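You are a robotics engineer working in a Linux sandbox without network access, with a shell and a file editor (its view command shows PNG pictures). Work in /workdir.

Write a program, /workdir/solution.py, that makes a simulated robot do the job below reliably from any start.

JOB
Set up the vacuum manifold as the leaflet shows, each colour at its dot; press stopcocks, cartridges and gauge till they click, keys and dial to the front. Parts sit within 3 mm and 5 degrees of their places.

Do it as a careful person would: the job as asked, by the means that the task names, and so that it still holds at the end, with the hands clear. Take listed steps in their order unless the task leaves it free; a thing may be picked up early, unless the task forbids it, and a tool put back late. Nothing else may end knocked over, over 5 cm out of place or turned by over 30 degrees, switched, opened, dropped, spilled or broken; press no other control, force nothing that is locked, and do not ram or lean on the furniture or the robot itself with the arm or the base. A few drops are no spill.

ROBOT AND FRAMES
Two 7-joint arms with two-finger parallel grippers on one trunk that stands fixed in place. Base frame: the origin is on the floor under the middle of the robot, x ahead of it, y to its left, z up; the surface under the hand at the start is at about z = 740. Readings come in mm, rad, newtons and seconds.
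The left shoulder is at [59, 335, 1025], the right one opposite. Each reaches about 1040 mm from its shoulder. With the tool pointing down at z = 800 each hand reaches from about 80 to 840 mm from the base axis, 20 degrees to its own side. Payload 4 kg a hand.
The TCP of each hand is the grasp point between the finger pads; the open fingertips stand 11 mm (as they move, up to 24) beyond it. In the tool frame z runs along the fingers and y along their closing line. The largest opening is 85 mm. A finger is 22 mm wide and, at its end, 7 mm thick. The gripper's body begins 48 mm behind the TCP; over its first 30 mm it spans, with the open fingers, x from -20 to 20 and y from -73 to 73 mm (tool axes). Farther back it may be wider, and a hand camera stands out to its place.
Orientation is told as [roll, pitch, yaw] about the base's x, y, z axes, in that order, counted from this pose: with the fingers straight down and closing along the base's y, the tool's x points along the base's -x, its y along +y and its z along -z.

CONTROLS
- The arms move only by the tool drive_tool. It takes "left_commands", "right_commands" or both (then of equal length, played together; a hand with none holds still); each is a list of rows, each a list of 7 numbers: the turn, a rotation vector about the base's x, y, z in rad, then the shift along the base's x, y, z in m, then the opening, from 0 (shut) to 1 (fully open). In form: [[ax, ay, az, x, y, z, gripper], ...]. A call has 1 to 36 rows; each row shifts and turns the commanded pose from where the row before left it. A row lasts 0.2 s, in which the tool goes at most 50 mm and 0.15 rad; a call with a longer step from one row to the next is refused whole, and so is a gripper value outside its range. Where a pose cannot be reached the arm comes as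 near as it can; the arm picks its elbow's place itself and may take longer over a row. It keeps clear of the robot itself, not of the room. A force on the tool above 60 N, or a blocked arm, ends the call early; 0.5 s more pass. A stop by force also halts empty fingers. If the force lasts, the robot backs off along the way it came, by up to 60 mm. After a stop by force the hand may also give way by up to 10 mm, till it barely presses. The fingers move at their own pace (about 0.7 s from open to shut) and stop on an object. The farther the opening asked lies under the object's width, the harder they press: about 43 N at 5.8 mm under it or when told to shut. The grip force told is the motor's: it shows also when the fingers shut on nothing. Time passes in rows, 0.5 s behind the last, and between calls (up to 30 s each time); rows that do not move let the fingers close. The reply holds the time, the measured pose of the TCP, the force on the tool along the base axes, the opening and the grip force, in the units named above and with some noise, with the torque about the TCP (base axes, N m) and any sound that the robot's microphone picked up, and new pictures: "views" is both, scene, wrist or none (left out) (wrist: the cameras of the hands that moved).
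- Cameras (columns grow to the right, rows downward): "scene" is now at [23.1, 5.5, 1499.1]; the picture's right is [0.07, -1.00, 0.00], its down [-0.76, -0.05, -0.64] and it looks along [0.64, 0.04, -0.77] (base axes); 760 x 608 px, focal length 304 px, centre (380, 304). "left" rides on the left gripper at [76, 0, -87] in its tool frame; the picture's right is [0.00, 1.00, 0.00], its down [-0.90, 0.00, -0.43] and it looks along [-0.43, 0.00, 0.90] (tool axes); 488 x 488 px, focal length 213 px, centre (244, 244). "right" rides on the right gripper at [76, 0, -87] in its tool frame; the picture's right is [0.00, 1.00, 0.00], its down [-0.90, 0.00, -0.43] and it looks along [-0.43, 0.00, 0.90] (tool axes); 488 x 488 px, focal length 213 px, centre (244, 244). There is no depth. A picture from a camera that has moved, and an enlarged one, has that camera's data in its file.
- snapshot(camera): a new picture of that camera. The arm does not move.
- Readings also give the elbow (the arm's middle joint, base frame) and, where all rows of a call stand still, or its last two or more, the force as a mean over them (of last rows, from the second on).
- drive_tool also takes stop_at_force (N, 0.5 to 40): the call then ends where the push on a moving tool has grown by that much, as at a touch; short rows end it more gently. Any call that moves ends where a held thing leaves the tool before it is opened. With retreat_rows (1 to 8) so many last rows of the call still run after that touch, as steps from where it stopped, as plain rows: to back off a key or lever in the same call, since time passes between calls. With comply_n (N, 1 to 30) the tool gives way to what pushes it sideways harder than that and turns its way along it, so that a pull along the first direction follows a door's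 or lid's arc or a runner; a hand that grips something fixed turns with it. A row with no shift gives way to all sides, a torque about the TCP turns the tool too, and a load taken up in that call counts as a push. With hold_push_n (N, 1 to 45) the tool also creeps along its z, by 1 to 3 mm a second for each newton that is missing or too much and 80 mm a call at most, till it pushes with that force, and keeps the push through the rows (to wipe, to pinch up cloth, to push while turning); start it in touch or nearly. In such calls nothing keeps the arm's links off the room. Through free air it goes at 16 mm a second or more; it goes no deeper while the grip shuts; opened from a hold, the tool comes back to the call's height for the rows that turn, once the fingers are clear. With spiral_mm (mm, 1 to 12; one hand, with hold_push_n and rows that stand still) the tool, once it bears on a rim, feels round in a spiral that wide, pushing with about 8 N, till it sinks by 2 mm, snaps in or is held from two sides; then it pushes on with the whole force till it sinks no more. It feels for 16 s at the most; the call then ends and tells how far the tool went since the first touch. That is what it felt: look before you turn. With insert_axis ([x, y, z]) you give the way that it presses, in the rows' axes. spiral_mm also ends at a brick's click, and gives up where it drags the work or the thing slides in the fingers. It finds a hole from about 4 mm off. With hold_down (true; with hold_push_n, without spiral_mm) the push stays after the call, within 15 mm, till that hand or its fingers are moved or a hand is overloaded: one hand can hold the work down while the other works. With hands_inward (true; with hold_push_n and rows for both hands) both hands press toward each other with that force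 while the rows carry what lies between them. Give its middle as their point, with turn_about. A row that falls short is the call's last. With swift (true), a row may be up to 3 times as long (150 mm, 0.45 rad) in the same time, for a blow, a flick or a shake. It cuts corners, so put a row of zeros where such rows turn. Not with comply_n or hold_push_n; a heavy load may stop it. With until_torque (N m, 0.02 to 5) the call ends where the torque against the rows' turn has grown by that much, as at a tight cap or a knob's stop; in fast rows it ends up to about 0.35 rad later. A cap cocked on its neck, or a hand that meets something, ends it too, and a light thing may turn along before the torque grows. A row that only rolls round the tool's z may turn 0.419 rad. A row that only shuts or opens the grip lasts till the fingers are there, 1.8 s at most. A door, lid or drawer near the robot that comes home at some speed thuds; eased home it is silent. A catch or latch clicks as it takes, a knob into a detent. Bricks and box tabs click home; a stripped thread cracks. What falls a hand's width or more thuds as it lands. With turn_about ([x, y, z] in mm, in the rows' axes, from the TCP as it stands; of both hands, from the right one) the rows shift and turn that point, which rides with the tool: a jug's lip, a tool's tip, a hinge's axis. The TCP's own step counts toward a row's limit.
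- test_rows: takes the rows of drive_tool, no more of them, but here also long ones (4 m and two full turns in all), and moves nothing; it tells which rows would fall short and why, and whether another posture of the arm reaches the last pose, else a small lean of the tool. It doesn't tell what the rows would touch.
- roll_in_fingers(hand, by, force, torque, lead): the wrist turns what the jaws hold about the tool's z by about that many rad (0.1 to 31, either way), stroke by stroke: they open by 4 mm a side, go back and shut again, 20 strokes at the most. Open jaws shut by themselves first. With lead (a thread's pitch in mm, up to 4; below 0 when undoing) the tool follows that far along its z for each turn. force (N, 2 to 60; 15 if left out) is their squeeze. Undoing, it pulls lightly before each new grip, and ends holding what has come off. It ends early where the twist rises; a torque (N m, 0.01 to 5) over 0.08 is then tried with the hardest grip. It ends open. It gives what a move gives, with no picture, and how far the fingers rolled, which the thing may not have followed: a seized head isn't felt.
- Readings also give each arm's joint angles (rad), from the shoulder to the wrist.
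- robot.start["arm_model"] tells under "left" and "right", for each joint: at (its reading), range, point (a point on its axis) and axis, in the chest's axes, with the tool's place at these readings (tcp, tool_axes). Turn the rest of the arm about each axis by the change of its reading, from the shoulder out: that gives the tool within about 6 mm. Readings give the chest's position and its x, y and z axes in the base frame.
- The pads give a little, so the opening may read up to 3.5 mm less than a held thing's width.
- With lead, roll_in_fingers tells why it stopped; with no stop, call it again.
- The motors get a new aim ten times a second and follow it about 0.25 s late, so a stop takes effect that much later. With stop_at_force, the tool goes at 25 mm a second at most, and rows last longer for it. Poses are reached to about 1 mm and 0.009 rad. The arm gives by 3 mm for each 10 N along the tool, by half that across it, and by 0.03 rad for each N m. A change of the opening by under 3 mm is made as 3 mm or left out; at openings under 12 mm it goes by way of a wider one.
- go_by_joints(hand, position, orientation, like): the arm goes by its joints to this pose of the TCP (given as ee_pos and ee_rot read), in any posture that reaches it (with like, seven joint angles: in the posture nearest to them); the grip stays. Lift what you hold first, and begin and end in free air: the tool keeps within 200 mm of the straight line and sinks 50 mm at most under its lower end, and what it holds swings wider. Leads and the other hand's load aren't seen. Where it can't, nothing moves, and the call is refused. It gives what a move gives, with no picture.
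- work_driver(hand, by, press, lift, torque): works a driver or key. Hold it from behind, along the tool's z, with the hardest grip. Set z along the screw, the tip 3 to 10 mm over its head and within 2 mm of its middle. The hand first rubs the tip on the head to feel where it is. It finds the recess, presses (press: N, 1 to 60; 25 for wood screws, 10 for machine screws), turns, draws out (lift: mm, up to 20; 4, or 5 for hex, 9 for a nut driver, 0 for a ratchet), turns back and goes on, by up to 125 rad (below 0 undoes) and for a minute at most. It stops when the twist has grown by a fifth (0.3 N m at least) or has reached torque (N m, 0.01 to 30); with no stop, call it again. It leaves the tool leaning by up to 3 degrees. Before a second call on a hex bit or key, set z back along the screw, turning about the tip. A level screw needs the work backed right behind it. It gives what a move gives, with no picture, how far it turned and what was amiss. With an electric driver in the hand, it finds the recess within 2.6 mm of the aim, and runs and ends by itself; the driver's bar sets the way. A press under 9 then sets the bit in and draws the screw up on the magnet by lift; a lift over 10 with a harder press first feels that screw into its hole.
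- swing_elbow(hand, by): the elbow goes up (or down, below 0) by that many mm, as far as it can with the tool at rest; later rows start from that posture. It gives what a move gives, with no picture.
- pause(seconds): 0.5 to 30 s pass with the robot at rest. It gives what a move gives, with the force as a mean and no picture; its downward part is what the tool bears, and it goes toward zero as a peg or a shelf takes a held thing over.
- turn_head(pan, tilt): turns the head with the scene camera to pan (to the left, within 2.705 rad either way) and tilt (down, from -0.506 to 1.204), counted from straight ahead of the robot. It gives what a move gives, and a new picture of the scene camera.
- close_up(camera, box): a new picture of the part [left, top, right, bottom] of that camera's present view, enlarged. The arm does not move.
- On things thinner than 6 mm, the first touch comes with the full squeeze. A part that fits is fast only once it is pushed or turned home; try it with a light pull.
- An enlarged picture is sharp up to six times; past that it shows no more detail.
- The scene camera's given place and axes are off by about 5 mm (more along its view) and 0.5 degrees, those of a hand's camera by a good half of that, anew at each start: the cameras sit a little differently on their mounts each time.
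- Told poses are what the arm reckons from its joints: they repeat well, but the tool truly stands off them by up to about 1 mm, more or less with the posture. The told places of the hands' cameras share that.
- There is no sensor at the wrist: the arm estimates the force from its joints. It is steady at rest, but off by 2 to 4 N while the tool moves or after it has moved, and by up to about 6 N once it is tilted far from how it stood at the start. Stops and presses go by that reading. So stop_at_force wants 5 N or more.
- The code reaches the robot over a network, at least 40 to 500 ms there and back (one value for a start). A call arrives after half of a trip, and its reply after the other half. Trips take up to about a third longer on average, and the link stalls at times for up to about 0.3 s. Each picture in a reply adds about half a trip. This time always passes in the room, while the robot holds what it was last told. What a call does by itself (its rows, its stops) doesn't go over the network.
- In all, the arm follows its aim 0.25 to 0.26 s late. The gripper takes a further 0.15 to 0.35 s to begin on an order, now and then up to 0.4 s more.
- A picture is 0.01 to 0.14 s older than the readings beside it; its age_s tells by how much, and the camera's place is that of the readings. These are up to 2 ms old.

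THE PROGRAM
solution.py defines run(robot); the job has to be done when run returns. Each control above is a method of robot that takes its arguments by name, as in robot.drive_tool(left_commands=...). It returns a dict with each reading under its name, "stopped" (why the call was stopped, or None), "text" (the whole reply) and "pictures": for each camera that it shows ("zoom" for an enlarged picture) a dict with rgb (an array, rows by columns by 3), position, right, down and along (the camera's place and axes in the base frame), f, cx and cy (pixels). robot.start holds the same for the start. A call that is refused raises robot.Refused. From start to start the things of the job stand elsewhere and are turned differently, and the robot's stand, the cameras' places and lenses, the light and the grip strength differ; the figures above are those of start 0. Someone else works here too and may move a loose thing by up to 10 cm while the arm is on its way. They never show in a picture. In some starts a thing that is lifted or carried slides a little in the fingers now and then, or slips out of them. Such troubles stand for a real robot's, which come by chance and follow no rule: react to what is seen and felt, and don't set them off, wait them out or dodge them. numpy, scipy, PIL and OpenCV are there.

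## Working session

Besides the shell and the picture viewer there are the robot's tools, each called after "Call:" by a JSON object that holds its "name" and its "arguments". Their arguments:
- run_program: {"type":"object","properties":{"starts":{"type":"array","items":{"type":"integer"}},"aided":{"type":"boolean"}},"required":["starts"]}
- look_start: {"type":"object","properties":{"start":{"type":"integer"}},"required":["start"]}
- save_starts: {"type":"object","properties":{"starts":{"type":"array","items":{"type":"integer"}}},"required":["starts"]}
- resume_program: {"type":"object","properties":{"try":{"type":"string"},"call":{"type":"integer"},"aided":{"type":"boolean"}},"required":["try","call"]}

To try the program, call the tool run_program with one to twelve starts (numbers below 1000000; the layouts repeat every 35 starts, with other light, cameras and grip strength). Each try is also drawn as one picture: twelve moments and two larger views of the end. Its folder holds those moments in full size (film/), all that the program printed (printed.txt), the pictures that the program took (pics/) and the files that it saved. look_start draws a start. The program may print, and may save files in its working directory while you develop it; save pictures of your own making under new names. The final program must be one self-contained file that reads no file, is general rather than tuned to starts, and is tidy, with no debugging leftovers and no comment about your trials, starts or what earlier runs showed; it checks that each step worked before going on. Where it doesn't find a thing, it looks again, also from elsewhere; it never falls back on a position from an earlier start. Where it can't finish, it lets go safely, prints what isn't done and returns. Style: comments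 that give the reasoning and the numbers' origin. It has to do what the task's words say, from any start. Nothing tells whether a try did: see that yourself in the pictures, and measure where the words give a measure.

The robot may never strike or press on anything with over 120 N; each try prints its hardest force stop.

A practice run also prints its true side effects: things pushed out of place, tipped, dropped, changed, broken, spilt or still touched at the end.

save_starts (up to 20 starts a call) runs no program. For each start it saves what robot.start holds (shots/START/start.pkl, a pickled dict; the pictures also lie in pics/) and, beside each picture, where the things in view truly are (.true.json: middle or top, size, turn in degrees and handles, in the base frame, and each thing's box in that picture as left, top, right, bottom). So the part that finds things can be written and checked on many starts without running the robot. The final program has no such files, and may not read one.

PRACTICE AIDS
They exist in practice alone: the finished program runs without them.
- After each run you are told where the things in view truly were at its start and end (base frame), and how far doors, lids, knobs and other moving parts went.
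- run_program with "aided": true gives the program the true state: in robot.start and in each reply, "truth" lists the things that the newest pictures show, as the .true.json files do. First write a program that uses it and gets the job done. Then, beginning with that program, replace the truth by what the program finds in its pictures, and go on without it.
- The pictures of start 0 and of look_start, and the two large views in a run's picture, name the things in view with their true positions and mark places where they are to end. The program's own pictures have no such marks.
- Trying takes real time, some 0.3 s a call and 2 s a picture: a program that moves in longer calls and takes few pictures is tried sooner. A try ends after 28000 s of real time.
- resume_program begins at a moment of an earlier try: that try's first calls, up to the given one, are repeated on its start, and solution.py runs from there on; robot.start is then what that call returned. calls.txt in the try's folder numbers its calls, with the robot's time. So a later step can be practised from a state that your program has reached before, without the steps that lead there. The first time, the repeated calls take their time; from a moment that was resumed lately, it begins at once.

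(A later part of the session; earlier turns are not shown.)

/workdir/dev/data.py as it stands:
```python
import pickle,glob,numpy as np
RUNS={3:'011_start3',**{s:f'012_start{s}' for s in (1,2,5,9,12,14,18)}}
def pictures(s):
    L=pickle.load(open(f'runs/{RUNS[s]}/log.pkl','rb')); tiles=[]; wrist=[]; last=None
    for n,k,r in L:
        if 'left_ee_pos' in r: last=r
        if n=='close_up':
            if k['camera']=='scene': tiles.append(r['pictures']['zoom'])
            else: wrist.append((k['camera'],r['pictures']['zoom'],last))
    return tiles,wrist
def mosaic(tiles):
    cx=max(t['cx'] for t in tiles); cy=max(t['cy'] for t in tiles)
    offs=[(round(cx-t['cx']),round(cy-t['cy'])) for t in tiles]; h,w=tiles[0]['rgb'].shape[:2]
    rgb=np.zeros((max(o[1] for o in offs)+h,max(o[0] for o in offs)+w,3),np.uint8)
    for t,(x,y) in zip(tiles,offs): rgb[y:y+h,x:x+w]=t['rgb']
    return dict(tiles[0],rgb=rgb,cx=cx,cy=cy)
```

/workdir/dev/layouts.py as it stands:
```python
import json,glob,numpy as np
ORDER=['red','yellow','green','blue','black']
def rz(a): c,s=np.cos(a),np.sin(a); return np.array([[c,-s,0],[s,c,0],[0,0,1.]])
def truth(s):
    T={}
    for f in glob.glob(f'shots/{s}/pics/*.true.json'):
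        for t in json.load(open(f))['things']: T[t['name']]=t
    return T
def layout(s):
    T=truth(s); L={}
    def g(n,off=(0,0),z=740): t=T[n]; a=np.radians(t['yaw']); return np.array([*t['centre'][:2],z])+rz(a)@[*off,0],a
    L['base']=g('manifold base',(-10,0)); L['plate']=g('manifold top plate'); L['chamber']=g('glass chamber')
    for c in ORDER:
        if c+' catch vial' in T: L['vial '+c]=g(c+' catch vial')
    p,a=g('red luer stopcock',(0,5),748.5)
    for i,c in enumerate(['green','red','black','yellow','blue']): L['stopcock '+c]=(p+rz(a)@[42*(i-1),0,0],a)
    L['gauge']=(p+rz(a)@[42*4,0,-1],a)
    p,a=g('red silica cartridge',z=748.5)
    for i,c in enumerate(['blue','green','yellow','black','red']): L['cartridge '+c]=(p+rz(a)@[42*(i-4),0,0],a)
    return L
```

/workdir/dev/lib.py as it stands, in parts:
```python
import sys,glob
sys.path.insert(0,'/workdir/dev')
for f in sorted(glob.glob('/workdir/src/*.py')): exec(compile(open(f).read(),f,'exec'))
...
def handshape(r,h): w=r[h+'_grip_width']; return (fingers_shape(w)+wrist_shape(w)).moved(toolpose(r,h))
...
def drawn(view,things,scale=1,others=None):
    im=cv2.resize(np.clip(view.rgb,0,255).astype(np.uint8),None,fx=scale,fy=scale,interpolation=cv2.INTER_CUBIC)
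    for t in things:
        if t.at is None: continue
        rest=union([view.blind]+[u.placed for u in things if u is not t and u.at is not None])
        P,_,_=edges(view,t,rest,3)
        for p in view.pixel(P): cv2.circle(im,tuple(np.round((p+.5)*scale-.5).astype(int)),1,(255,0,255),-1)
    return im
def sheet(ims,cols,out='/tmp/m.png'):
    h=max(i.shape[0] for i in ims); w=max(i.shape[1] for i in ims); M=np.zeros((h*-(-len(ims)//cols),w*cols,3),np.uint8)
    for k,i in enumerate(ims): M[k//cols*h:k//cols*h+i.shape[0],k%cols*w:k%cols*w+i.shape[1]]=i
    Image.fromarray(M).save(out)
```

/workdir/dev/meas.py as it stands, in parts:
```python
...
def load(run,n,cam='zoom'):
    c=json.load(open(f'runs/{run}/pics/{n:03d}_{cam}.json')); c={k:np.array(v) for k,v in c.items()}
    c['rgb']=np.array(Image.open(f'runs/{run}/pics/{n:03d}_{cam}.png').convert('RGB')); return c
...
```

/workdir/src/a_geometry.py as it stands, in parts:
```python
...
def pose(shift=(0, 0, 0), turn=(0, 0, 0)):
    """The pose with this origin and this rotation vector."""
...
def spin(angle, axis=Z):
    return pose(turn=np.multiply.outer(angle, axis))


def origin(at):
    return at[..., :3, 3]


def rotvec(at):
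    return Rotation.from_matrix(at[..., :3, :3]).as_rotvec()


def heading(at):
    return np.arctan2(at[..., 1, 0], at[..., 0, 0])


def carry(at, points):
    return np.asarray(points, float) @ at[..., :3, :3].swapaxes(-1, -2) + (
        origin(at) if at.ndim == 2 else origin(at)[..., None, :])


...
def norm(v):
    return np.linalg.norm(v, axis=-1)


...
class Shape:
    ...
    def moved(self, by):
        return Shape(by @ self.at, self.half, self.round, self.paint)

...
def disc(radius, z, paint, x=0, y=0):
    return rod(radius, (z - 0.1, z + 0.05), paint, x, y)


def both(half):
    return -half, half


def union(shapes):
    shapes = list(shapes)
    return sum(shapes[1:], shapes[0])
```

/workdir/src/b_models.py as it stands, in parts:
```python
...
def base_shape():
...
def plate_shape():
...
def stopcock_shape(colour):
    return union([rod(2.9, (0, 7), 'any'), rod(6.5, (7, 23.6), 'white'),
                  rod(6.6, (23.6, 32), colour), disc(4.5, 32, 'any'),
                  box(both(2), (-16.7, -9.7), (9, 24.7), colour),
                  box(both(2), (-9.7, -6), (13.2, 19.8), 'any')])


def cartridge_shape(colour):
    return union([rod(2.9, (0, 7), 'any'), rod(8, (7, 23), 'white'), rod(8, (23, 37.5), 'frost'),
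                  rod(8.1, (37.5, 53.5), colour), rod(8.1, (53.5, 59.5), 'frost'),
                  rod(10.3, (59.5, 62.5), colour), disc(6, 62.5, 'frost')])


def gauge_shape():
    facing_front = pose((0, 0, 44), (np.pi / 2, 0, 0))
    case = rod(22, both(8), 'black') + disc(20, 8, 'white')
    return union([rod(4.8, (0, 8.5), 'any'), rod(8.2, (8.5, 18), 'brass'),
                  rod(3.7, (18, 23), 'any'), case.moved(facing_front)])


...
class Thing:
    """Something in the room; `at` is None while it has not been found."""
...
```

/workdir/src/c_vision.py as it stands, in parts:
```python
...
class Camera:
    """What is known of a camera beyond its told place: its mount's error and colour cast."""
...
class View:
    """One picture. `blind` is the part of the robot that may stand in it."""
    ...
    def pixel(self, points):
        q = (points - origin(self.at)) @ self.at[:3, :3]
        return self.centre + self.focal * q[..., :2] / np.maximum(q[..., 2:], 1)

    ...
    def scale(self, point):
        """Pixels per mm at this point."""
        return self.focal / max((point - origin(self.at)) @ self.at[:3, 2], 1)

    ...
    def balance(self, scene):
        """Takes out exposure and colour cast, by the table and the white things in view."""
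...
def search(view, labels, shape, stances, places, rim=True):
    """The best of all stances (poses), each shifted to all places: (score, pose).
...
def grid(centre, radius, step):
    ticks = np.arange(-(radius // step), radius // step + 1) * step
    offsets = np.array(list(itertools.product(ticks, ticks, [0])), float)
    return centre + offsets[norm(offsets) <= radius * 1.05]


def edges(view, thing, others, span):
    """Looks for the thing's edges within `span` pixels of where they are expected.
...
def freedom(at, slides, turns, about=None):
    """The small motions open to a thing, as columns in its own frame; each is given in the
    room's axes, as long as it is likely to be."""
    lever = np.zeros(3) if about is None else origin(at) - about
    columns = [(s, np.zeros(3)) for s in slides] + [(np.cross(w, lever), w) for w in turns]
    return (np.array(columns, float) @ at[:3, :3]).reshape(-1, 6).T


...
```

View /tmp/m.png

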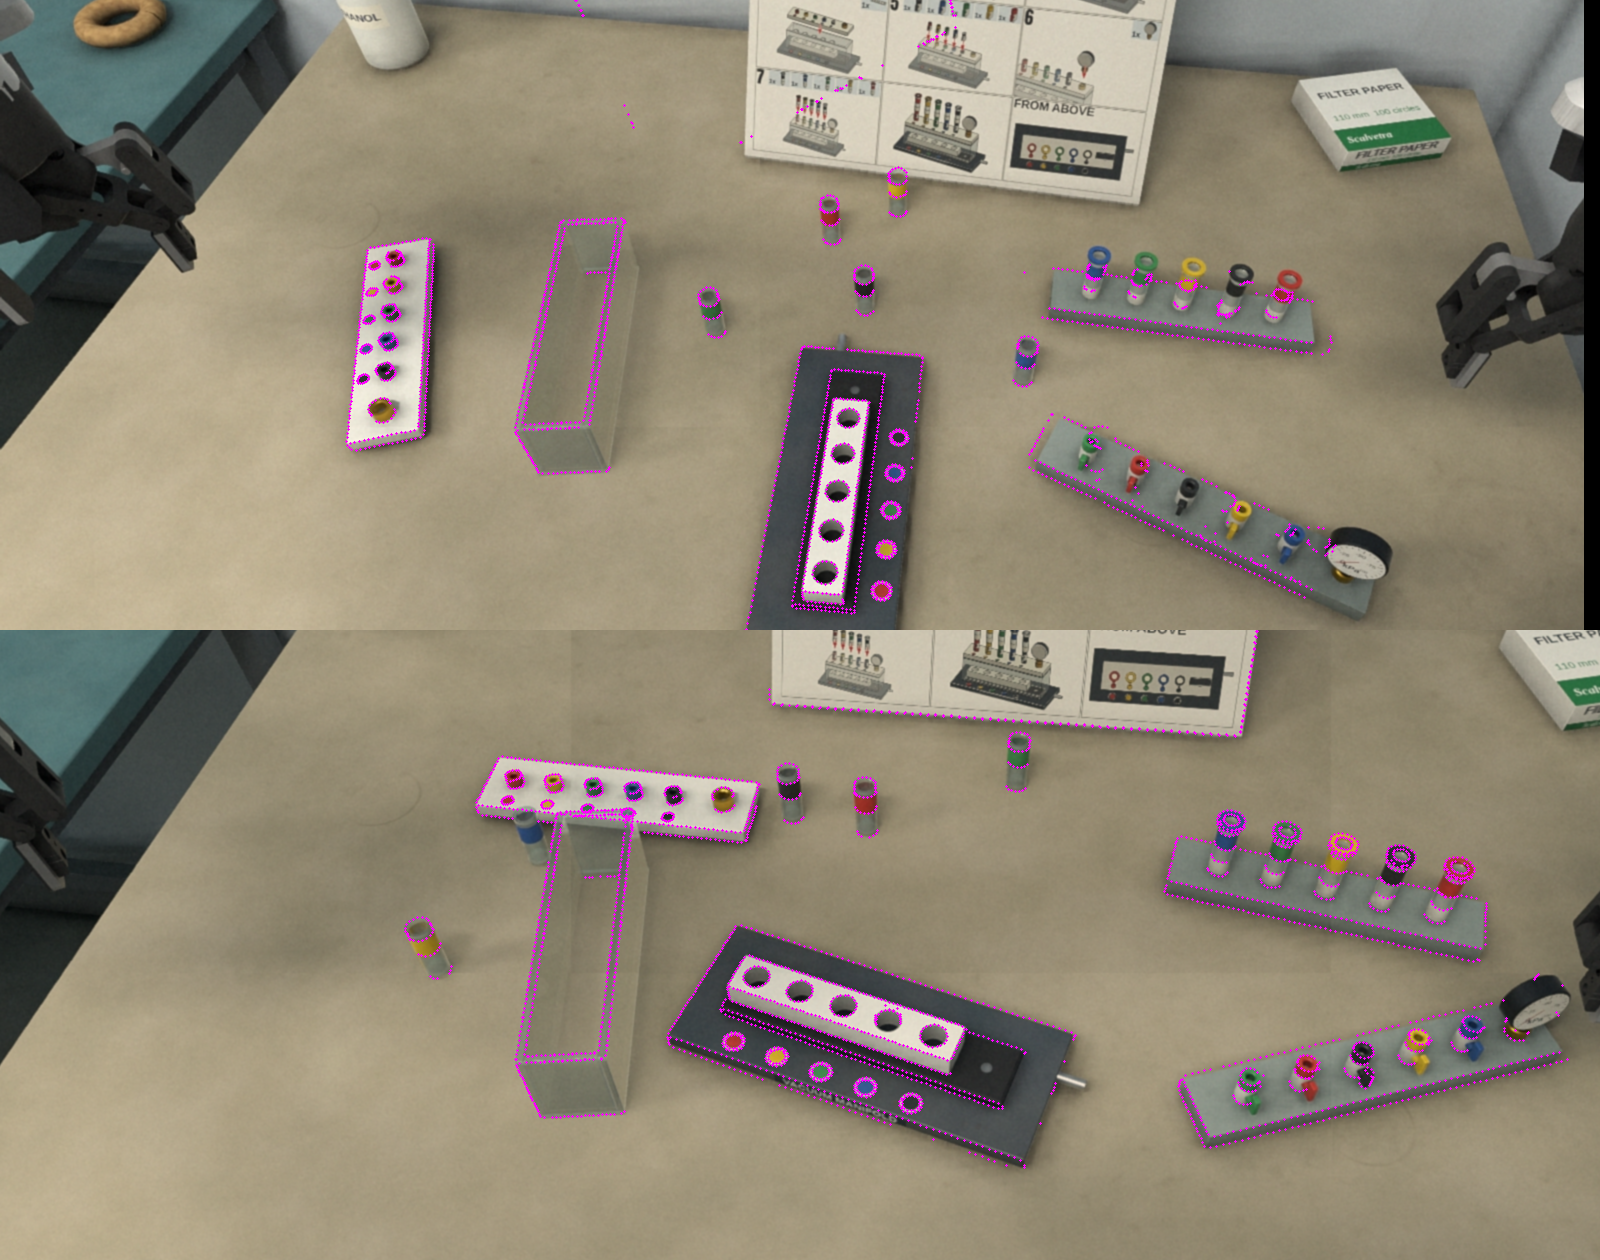

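View /tmp/m2.png

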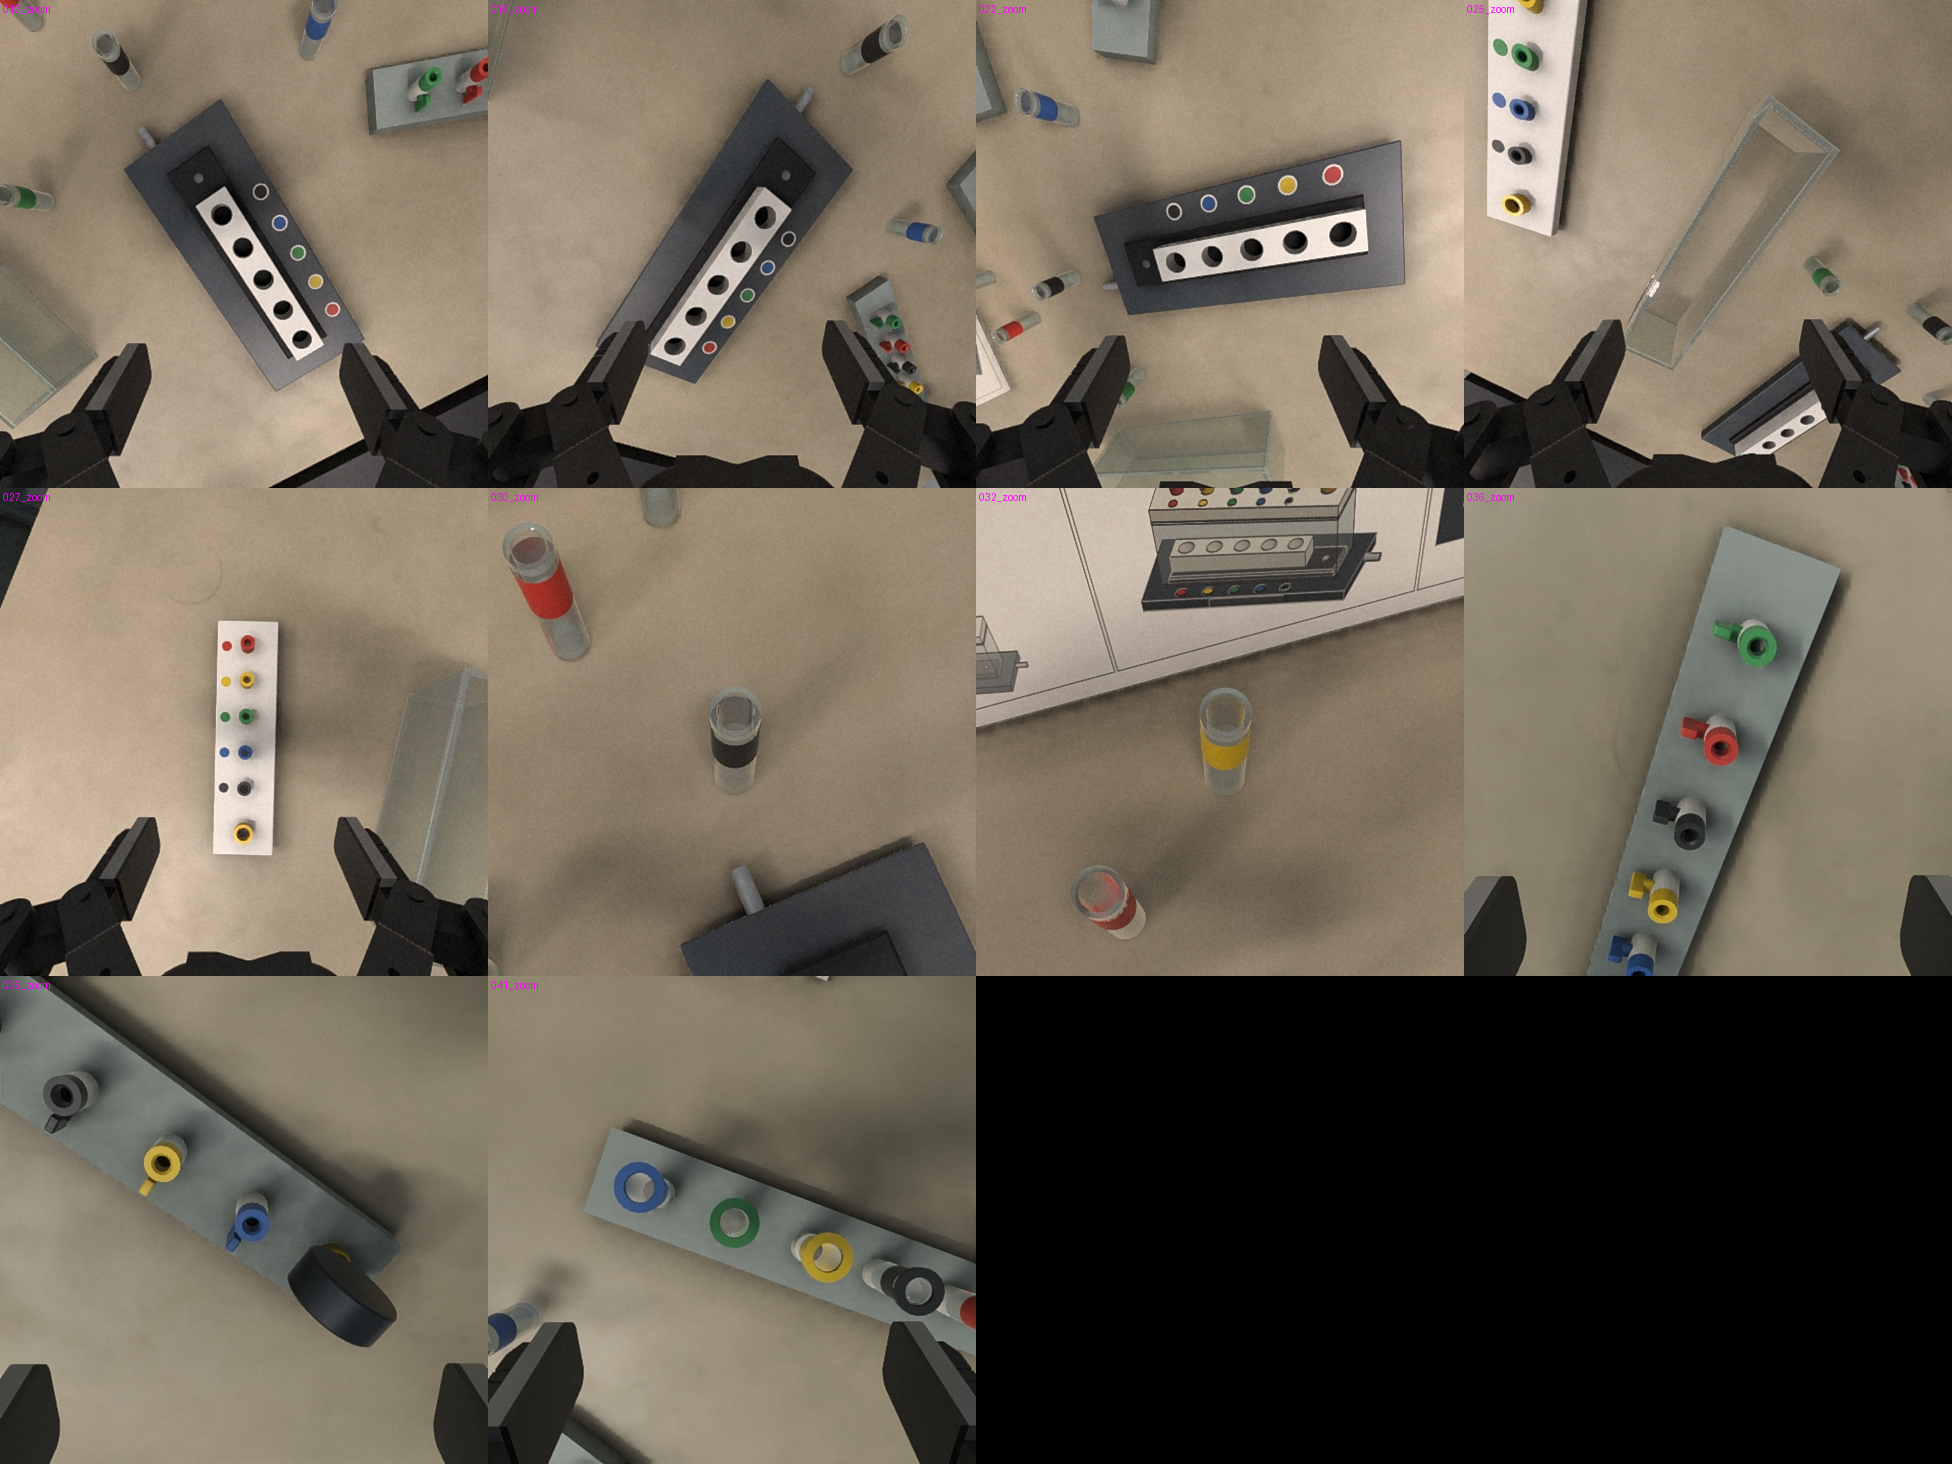

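```bash
cd /workdir && cat > dev/rackdims.py <<'E'
from lib import *
from data import *
from layouts import layout
NOTHING=box((0,1),(0,1),(-2,-1),'any')
def P(l): return pose(l[0],l[1]*Z)
data=[]
for s in (1,2,3,5,9,12,14,18):
    L=layout(s); t,wr=pictures(s)
    things={}
    for k,sh in [('base',base_shape()),('plate',plate_shape()),('gauge',gauge_shape())]+[('stopcock '+c,stopcock_shape(c)) for c in COLOURS]+[('cartridge '+c,cartridge_shape(c)) for c in COLOURS]:
        things[k]=Thing(k,sh); things[k].at=P(L[k])
    sc=union(t.placed for t in things.values())
    v=View(mosaic(t),Camera(6,.5),NOTHING).balance(NOTHING)
    # start the mount from the base offset
    b=Thing('b',base_shape()); _,b.at=search(v,v.labels,b.shape,spin(np.array([L['base'][1]])),grid(L['base'][0],30,1.5))
    v.camera.mount=inv(v.told)@pose(L['base'][0]-origin(b.at))@v.told
    cam=Camera(3,.3); W=[View(p,cam,handshape(r,h)).balance(sc) for h,p,r in wr if h=='right']
    q=fit([v],{t:freedom(t.at,[.3*X,.3*Y],[rad(.3)*Z]) for t in things.values()},NOTHING,[v.camera],spans=(10,6,4,3))
    q=fit([v]+W,{t:freedom(t.at,[.3*X,.3*Y],[rad(.3)*Z]) for t in things.values()},NOTHING,[v.camera,cam],spans=(20,14,10,6,4,3))
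    print(s,np.round(list(q.values()),2),origin(cam.mount))
    data.append(([v]+W,things))
for key,a,b,p in (('stopcock','green','blue',[-43,235,25,15.5]),('cartridge','blue','red',[-35,205,25,15.5])):
  p=np.array(p,float)
  for span in (20,12,6,4,3):
    rows=[]
    for views,things in data:
        A,B=origin(things[f'{key} {a}'].at),origin(things[f'{key} {b}'].at)
        F=pose([*A[:2],740],np.arctan2(*(B-A)[1::-1])*Z)
        r=Thing('r',box(p[:2],both(p[2]),(0,p[3]),'grey')); r.at=F
        for v in views:
            pts,n,_=edges(v,r,union(t.placed for t in things.values()),span)
            if not len(pts): continue
            l=carry(inv(F),pts); nl=n@F[:3,:3]; miss=dot(pts-origin(v.at),n)
            J=np.c_[nl[:,0]*(abs(l[:,0]-p[0])<1e-3),nl[:,0]*(abs(l[:,0]-p[1])<1e-3),nl[:,1]*np.sign(l[:,1])*(abs(abs(l[:,1])-p[2])<1e-3),nl[:,2]*(abs(l[:,2]-p[3])<1e-3)]
            rows.append(np.c_[J,miss])
    R=np.vstack(rows); d=np.zeros(4)
    for _ in range(10):
        w=1/np.sqrt(1+((R[:,4]+R[:,:4]@d)/(span/6))**2); d=np.linalg.lstsq(R[:,:4]*w[:,None],-R[:,4]*w,rcond=None)[0]
    p+=d; print(key,p,np.median(abs(R[:,4]+R[:,:4]@d)))
E
python3 dev/rackdims.py; python3 - <<'E'
import sys; sys.path.insert(0,'/workdir/dev')
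from lib import *
from layouts import *
import pickle
ims=[]
for s in range(20):
    st=pickle.load(open(f'shots/{s}/start.pkl','rb')); L=layout(s)
    v=View(st['pictures']['scene'],Camera(1,1),None)
    xs=np.arange(150,1300,4.); ys=np.arange(1000,-900,-4.)
    G=np.stack([*np.meshgrid(xs[::-1],ys,indexing='ij'),np.full((len(xs),len(ys)),740.)],-1)
    im=cv2.remap(st['pictures']['scene']['rgb'],v.pixel(G).astype(np.float32),None,cv2.INTER_LINEAR)
    for y in (-400,-500,-600): im[::6,int((1000-y)/4)]=(255,0,0)
    for x in (300,900): im[int((1296-x)/4),::6]=(255,0,0)
    cv2.putText(im,str(s),(5,20),0,.7,(255,255,0),2); ims.append(im)
    print(s,round(min(l[0][1] for l in L.values())),set(t['foot_top_z'][0] for t in truth(s).values()),end='; ')
sheet(ims,4)
E
```

```text
1 [0.94 0.98 0.73 0.91 0.86 0.77 0.9  0.87 0.84 0.89 0.85 0.89 0.74] [-0.84  0.44  2.62]
2 [0.95 0.97 0.63 0.89 0.89 0.8  0.91 0.86 0.82 0.89 0.89 0.86 0.73] [0.64 1.19 4.57]
3 [0.85 0.97 0.67 0.84 0.89 0.73 0.9  0.89 0.79 0.87 0.84 0.86 0.74] [ 0.4   2.61 -6.7 ]
5 [0.93 0.94 0.63 0.89 0.88 0.78 0.89 0.84 0.81 0.88 0.86 0.87 0.72] [-1.62  2.84  9.5 ]
9 [0.91 0.96 0.57 0.87 0.91 0.75 0.91 0.84 0.68 0.85 0.86 0.87 0.76] [-1.36 -1.34  1.93]
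12 [0.84 0.96 0.68 0.89 0.89 0.78 0.89 0.88 0.77 0.87 0.9  0.87 0.8 ] [-0.41  1.28  5.46]
14 [0.96 0.98 0.67 0.92 0.89 0.62 0.87 0.84 0.84 0.85 0.86 0.87 0.77] [ 1.35 -2.65  1.83]
18 [0.89 0.98 0.63 0.91 0.86 0.82 0.9  0.88 0.79 0.82 0.86 0.88 0.79] [1.77 0.12 7.58]
stopcock [-37.89 235.86  24.79  16.4 ] 0.877367775000635
stopcock [-36.83 235.96  24.62  16.37] 0.6550996901050286
stopcock [-36.19 236.16  24.44  16.34] 0.4991989254487249
stopcock [-35.86 236.45  24.32  16.26] 0.3975717009449796
stopcock [-35.82 236.66  24.25  16.15] 0.35499664477326176
cartridge [-36.55 205.27  25.27  16.88] 0.7252352696012607
cartridge [-36.66 205.22  25.13  16.81] 0.6073881881110383
cartridge [-36.63 205.22  24.97  16.75] 0.5253492076635717
cartridge [-36.63 205.25  24.77  16.58] 0.4142678117935546
cartridge [-36.62 205.26  24.59  16.39] 0.30846529837533354
0 -345 {740.0, 748.0}; 1 -292 {740.0, 748.0}; 2 -294 {740.0, 748.0}; 3 -290 {740.0, 748.0}; 4 -206 {740.0, 748.0}; 5 -356 {740.0, 748.0}; 6 -292 {740.0, 748.0}; 7 -347 {740.0, 748.0}; 8 -227 {740.0, 748.0}; 9 -345 {740.0, 748.0}; 10 -259 {740.0, 748.0}; 11 -246 {740.0, 748.0}; 12 -269 {740.0, 748.0}; 13 -264 {740.0, 748.0}; 14 -206 {740.0, 748.0}; 15 -337 {740.0, 748.0}; 16 -237 {740.0, 748.0}; 17 -295 {740.0, 748.0}; 18 -239 {740.0, 748.0}; 19 -240 {740.0, 748.0}; 
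```

View /tmp/m.png

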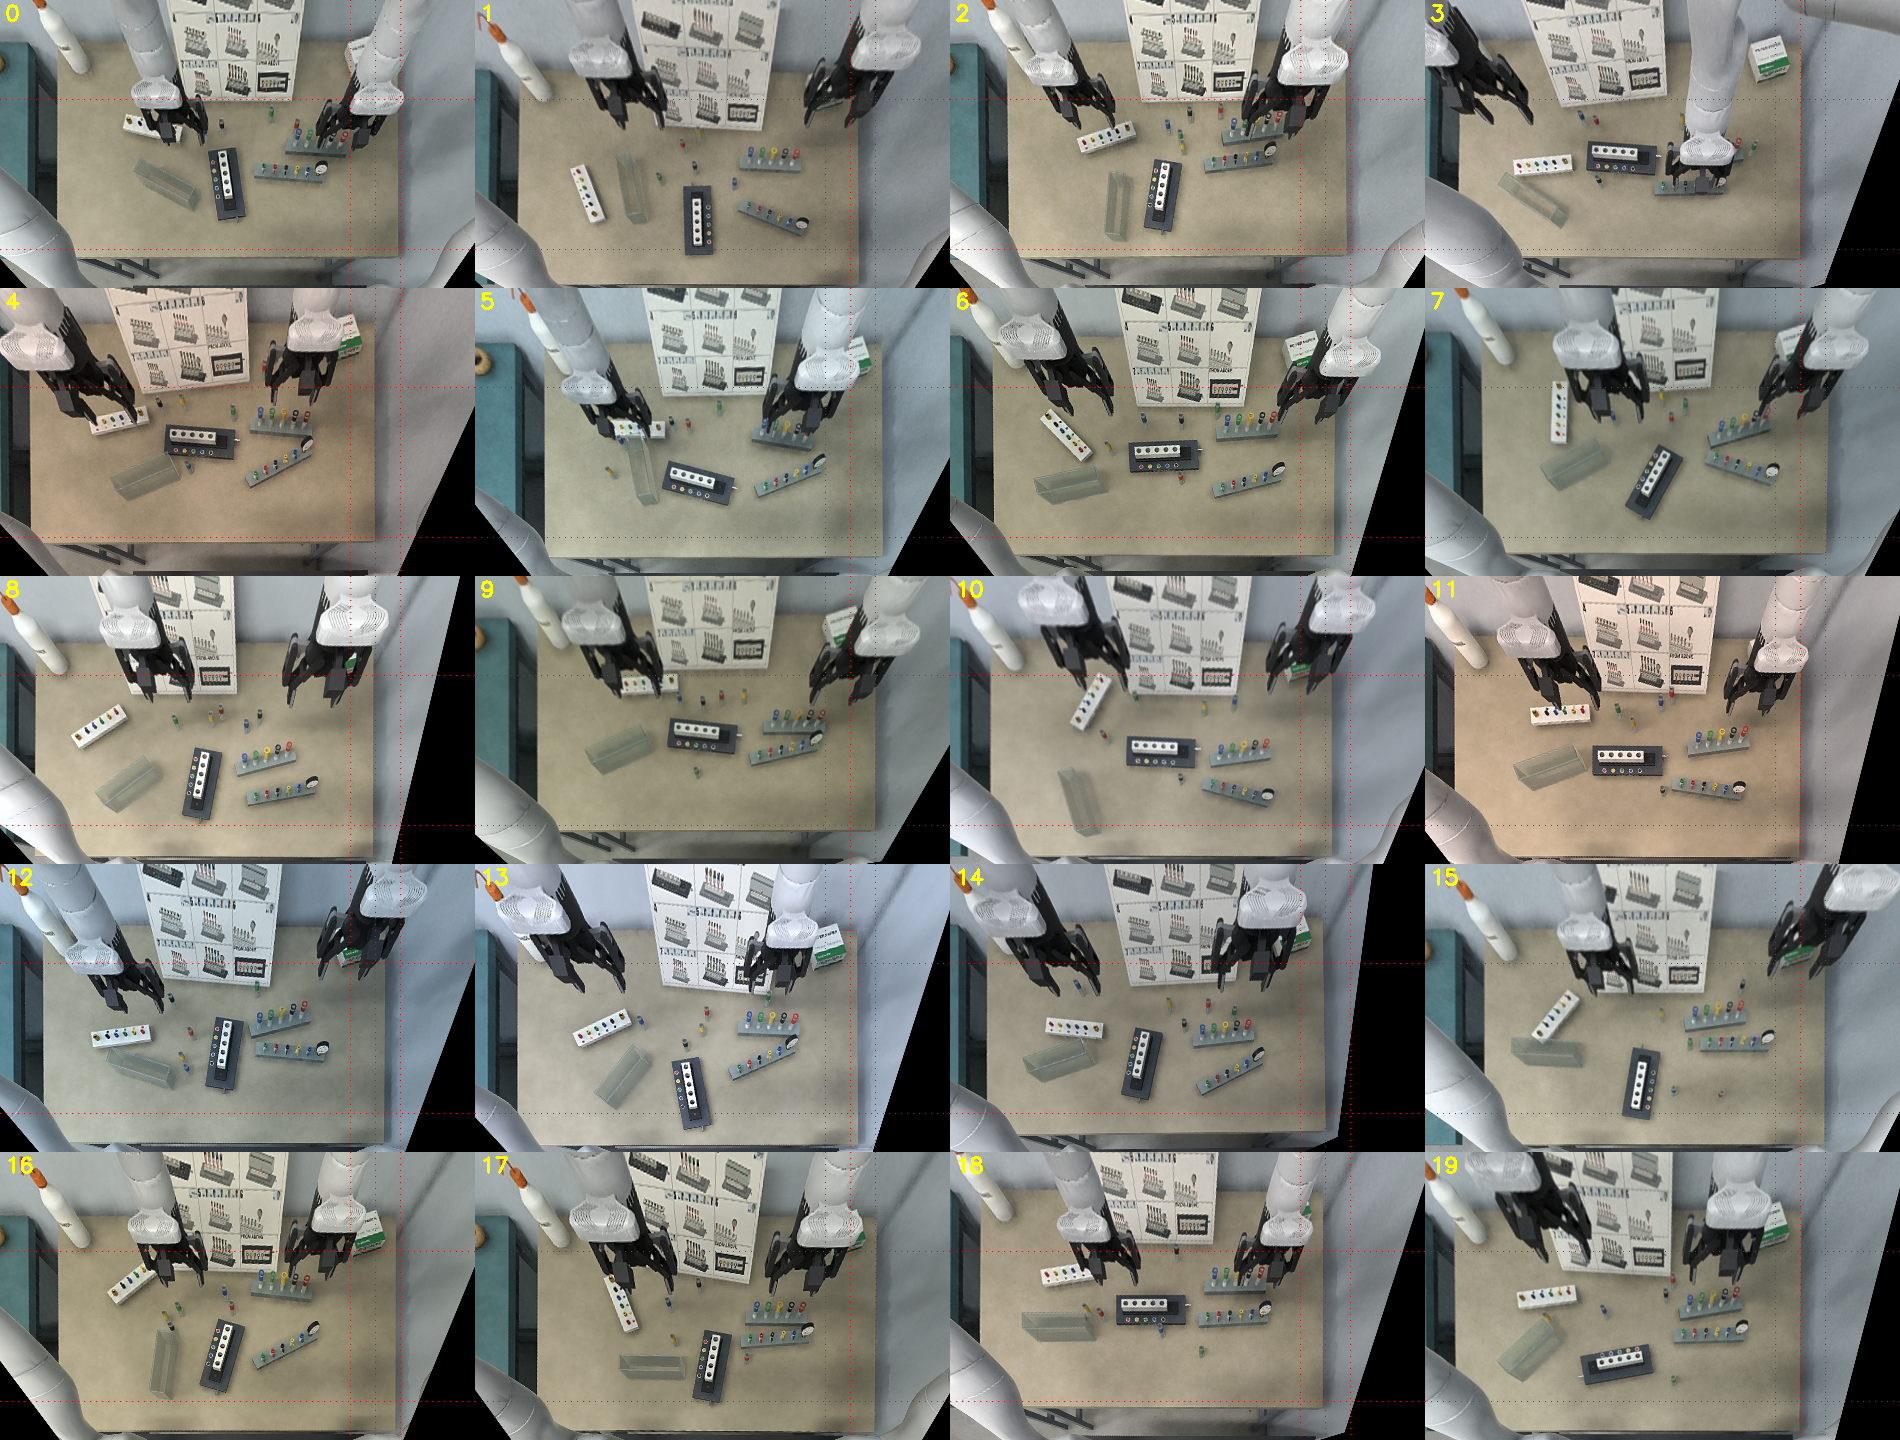

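```bash
cd /workdir && python3 - <<'E'
import sys; sys.path.insert(0,'/workdir/dev')
from lib import *
from layouts import *
for s in range(20):
    T=truth(s)
    if s==8: print([ (n,t['size'],t['foot_top_z']) for n,t in T.items() if 'gauge' in n or 'rack' in n or 'leaf' in n or 'tray' in n], list(T))
    r=T['red luer stopcock']; R=rz(np.radians(r['yaw']))
    print(s,r['yaw'],[(n.split()[0],*np.round((np.array(t['centre'])-r['centre'])@R)[:2].astype(int).tolist(),t['yaw']-r['yaw']) for n,t in T.items() if ('stopcock' in n or 'gauge' in n) and 'red' not in n])
E
```

```text
0 -95.0 [('yellow', 84, 0, 0.0), ('green', -41, 0, 0.0), ('blue', 126, 1, 0.0)]
1 -112.0 [('yellow', 84, 0, 0.0), ('green', -42, 0, 0.0), ('blue', 126, 0, 0.0)]
2 -83.0 [('yellow', 85, 1, 0.0), ('green', -41, 0, 0.0), ('blue', 126, 1, 0.0)]
3 -88.0 [('yellow', 84, 0, 0.0), ('green', -42, -1, 0.0), ('blue', 126, 0, 0.0)]
4 -62.0 [('yellow', 84, 0, 0.0), ('green', -42, 1, 0.0), ('blue', 126, 0, 0.0)]
5 -68.0 [('yellow', 84, 0, 0.0), ('green', -42, 1, 0.0), ('blue', 126, 0, 0.0)]
6 -76.0 [('yellow', 84, 1, 0.0), ('green', -42, -1, 0.0), ('blue', 126, 1, 0.0)]
7 -108.0 [('yellow', 84, 0, 0.0), ('green', -42, 0, 0.0), ('blue', 126, 0, 0.0)]
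[] ['manifold base', 'red catch vial', 'yellow catch vial', 'green catch vial', 'blue catch vial', 'black catch vial', 'glass chamber', 'manifold top plate', 'red luer stopcock', 'red silica cartridge', 'yellow luer stopcock', 'yellow silica cartridge', 'green luer stopcock', 'green silica cartridge', 'blue luer stopcock', 'blue silica cartridge']
8 -80.0 [('yellow', 84, 0, 0.0), ('green', -42, -1, 0.0), ('blue', 126, 1, 0.0)]
9 -77.0 [('yellow', 84, 0, 0.0), ('green', -42, 0, 0.0), ('blue', 126, 0, 0.0)]
10 -105.0 [('yellow', 84, 1, 0.0), ('green', -42, 0, 0.0), ('blue', 126, 1, 0.0)]
11 -98.0 [('yellow', 84, 0, 0.0), ('green', -42, 0, 0.0), ('blue', 126, 0, 0.0)]
12 -95.0 [('yellow', 83, 0, 0.0), ('green', -42, 0, 0.0), ('blue', 125, 1, 0.0)]
13 -66.0 [('yellow', 84, 0, 0.0), ('green', -42, 0, 0.0), ('blue', 126, 0, 0.0)]
14 -63.0 [('yellow', 84, 0, 0.0), ('green', -42, 0, 0.0), ('blue', 127, -1, 0.0)]
15 -90.0 [('yellow', 84, 1, 0.0), ('green', -42, 0, 0.0), ('blue', 126, 1, 0.0)]
16 -63.0 [('yellow', 84, 0, 0.0), ('green', -42, 0, 0.0), ('blue', 126, 0, 0.0)]
17 -85.0 [('yellow', 84, 0, 0.0), ('green', -42, 0, 0.0), ('blue', 125, 0, 0.0)]
18 -86.0 [('yellow', 84, 0, 0.0), ('green', -42, 1, 0.0), ('blue', 126, -1, 0.0)]
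19 -88.0 [('yellow', 84, -1, 0.0), ('green', -42, -1, 0.0), ('blue', 126, -1, 0.0)]
```

```bash
cd /workdir && cat > dev/gaugepos.py <<'E'
exec(open('/workdir/dev/rackdims.py').read().split("for key,a,b,p")[0].replace("print(s,np","(s,np"))
ims=[]
for views,things in data:
    g=things['gauge']; rest=union(t.placed for t in things.values() if t is not g)
    A,B=origin(things['stopcock green'].at),origin(things['stopcock blue'].at)
    F=pose([*A[:2],740],np.arctan2(*(B-A)[1::-1])*Z)
    q=fit(views,{g:freedom(g.at,[5*X,5*Y,2*Z],[rad(5)*Z])},rest,spans=(30,20,14,10,6,4,3))
    l=inv(F)@g.at; print(origin(l),np.degrees(heading(l)).round(1),q[g].round(2),norm(B-A).round(1))
    for v in (views[0],views[2]):
        p=v.pixel(origin(g.at)+35*Z).astype(int); r=int(50*v.scale(origin(g.at))); k=int(round(160/r))
        im=drawn(v,list(things.values()),k); ims.append(cv2.resize(np.pad(im,((600,600),(600,600),(0,0)))[600+(p[1]-r)*k:600+(p[1]+r)*k,600+(p[0]-r)*k:600+(p[0]+r)*k],(320,320)))
sheet(ims[:12],6)
E
python3 dev/gaugepos.py
```

```text
[212.15  -0.12   6.62] -1.7 0.75 168.0
[212.11  -0.03   6.33] -1.3 0.69 167.7
[212.61  -0.19   6.2 ] -2.8 0.72 168.0
[212.15   0.13   5.58] 2.7 0.78 167.4
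[212.94   0.21   5.8 ] 1.7 0.82 168.1
[212.28   0.01   6.11] -2.0 0.77 167.9
[213.58   0.34   5.01] 2.1 0.77 168.6
[211.54  -0.07   6.3 ] -1.9 0.77 167.4
```

View /tmp/m.png

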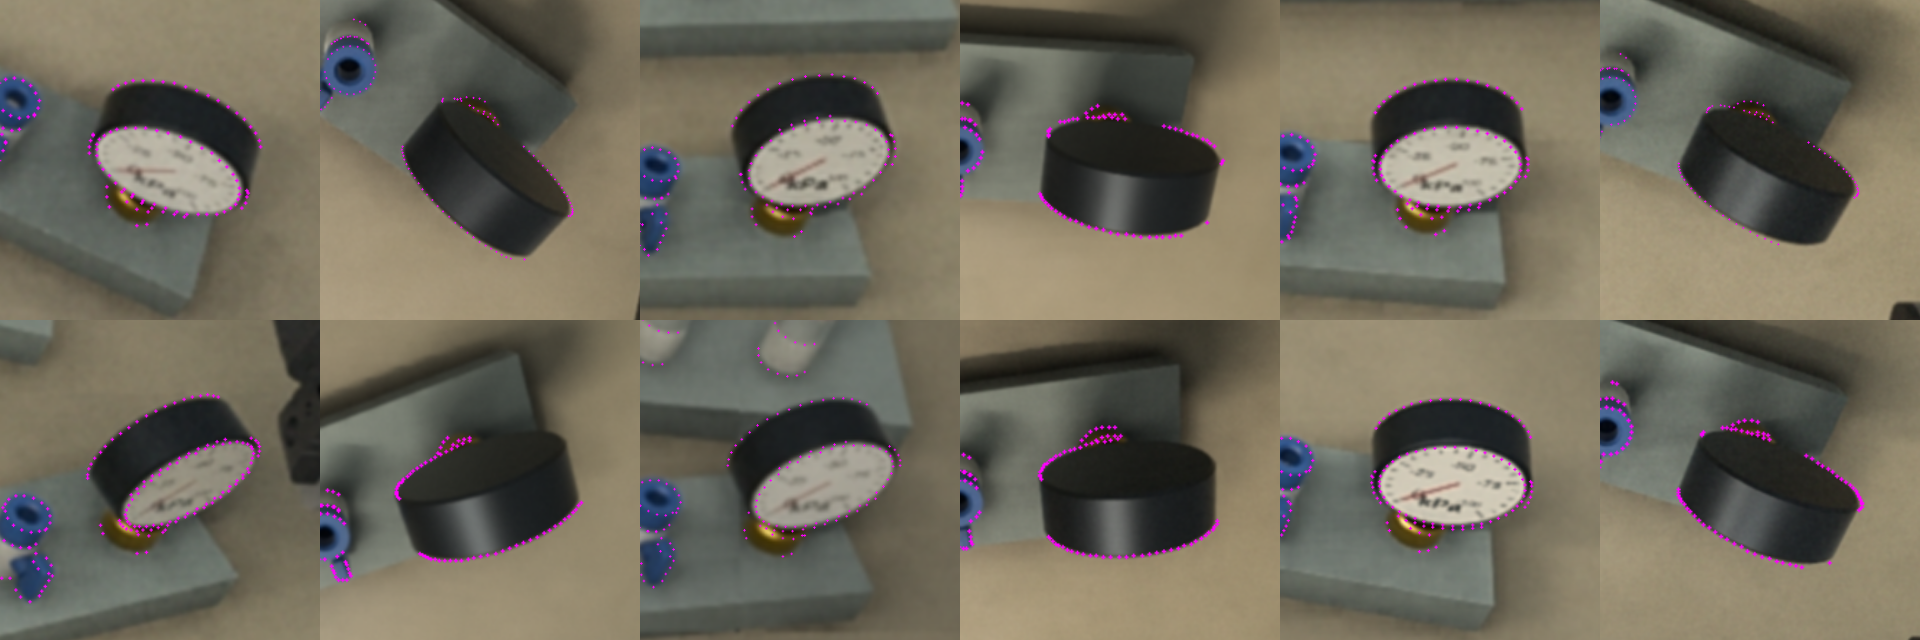

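```bash
cd /workdir && cat > dev/gaugepos.py <<'E'
exec(open('/workdir/dev/rackdims.py').read().split("for key,a,b,p")[0].replace("print(s,np","(s,np"))
ims=[]
for views,things in data:
    g=things.pop('gauge'); rest=union(t.placed for t in things.values())
    A,B=origin(things['stopcock green'].at),origin(things['stopcock blue'].at)
    F=pose([*A[:2],740],np.arctan2(*(B-A)[1::-1])*Z)
    rest=rest+box((-36.3,236.6),both(24.5),(0,16),'grey').moved(F)
    nut=Thing('n',rod(8.2,(0,9.5),'brass')); nut.at=F@pose((210,0,16))
    case=Thing('c',(rod(22,both(8),'black')+disc(20,8,'white')).moved(spin(np.pi/2,X))); case.at=F@pose((211,0,51))
    q=fit(views,{nut:freedom(nut.at,[5*X,5*Y,.1*Z],[]),case:freedom(case.at,[5*X,5*Y,3*Z],[rad(5)*Z,rad(5)*F[:3,0]])},rest,spans=(20,14,10,6,4,3))
    l=inv(F)@case.at; print(origin(inv(F)@nut.at),origin(l),np.degrees(rotvec(l)).round(1),np.round(list(q.values()),2))
    for v in (views[0],views[2]):
        p=v.pixel(origin(g.at)+35*Z).astype(int); r=int(50*v.scale(origin(g.at))); k=int(round(160/r))
        im=drawn(v,[nut,case],k); ims.append(cv2.resize(np.pad(im,((600,600),(600,600),(0,0)))[600+(p[1]-r)*k:600+(p[1]+r)*k,600+(p[0]-r)*k:600+(p[0]+r)*k],(320,320)))
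sheet(ims[:12],6)
E
python3 dev/gaugepos.py; grep -l -i gauge runs/*/solution.py; for r in 002 003 004; do echo $r; ls runs/${r}_start0/pics | grep png | tr '\n' ' '; done
```

```text
[211.84  -0.05  16.01] [212.03  -0.04  50.53] [-0.3 -0.  -1.3] [0.8  0.74]
[211.47   0.57  15.95] [212.21  -0.22  50.33] [-1.6 -0.  -0.1] [0.77 0.77]
[211.97   0.17  15.97] [212.31  -0.47  49.89] [-2.7  0.  -0.6] [0.86 0.75]
[211.04   0.15  15.91] [212.15   0.05  49.64] [-0.5 -0.   2.4] [0.68 0.78]
[212.21   0.56  15.9 ] [212.87  -0.06  50.12] [-1.4  0.   0.3] [1.   0.78]
[211.75   0.3   15.94] [212.13  -0.08  50.08] [-1.6 -0.  -0.4] [0.91 0.79]
[212.43   0.23  15.95] [213.49   0.15  49.05] [-1.  -0.   2.4] [0.8  0.75]
[211.35   0.4   15.96] [211.47  -0.16  50.43] [-1.4 -0.  -0.3] [0.91 0.79]
002
000_left.png 000_right.png 000_scene.png 001_zoom.png 002_zoom.png 003_zoom.png 004_zoom.png 005_zoom.png 006_scene.png 007_zoom.png 008_zoom.png 009_zoom.png 010_zoom.png 003
000_left.png 000_right.png 000_scene.png 004_zoom.png 008_zoom.png 011_zoom.png 015_zoom.png 018_zoom.png 021_zoom.png 025_zoom.png 028_zoom.png 032_zoom.png 035_zoom.png 039_zoom.png 042_zoom.png 046_zoom.png 051_zoom.png 054_zoom.png 058_zoom.png 061_zoom.png 065_zoom.png 068_zoom.png 072_zoom.png 075_zoom.png 079_zoom.png 082_zoom.png 086_zoom.png 089_zoom.png 004
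000_left.png 000_right.png 000_scene.png 080_zoom.png 083_zoom.png 087_zoom.png 090_zoom.png 094_zoom.png 097_zoom.png 101_zoom.png 104_zoom.png 108_zoom.png 
```

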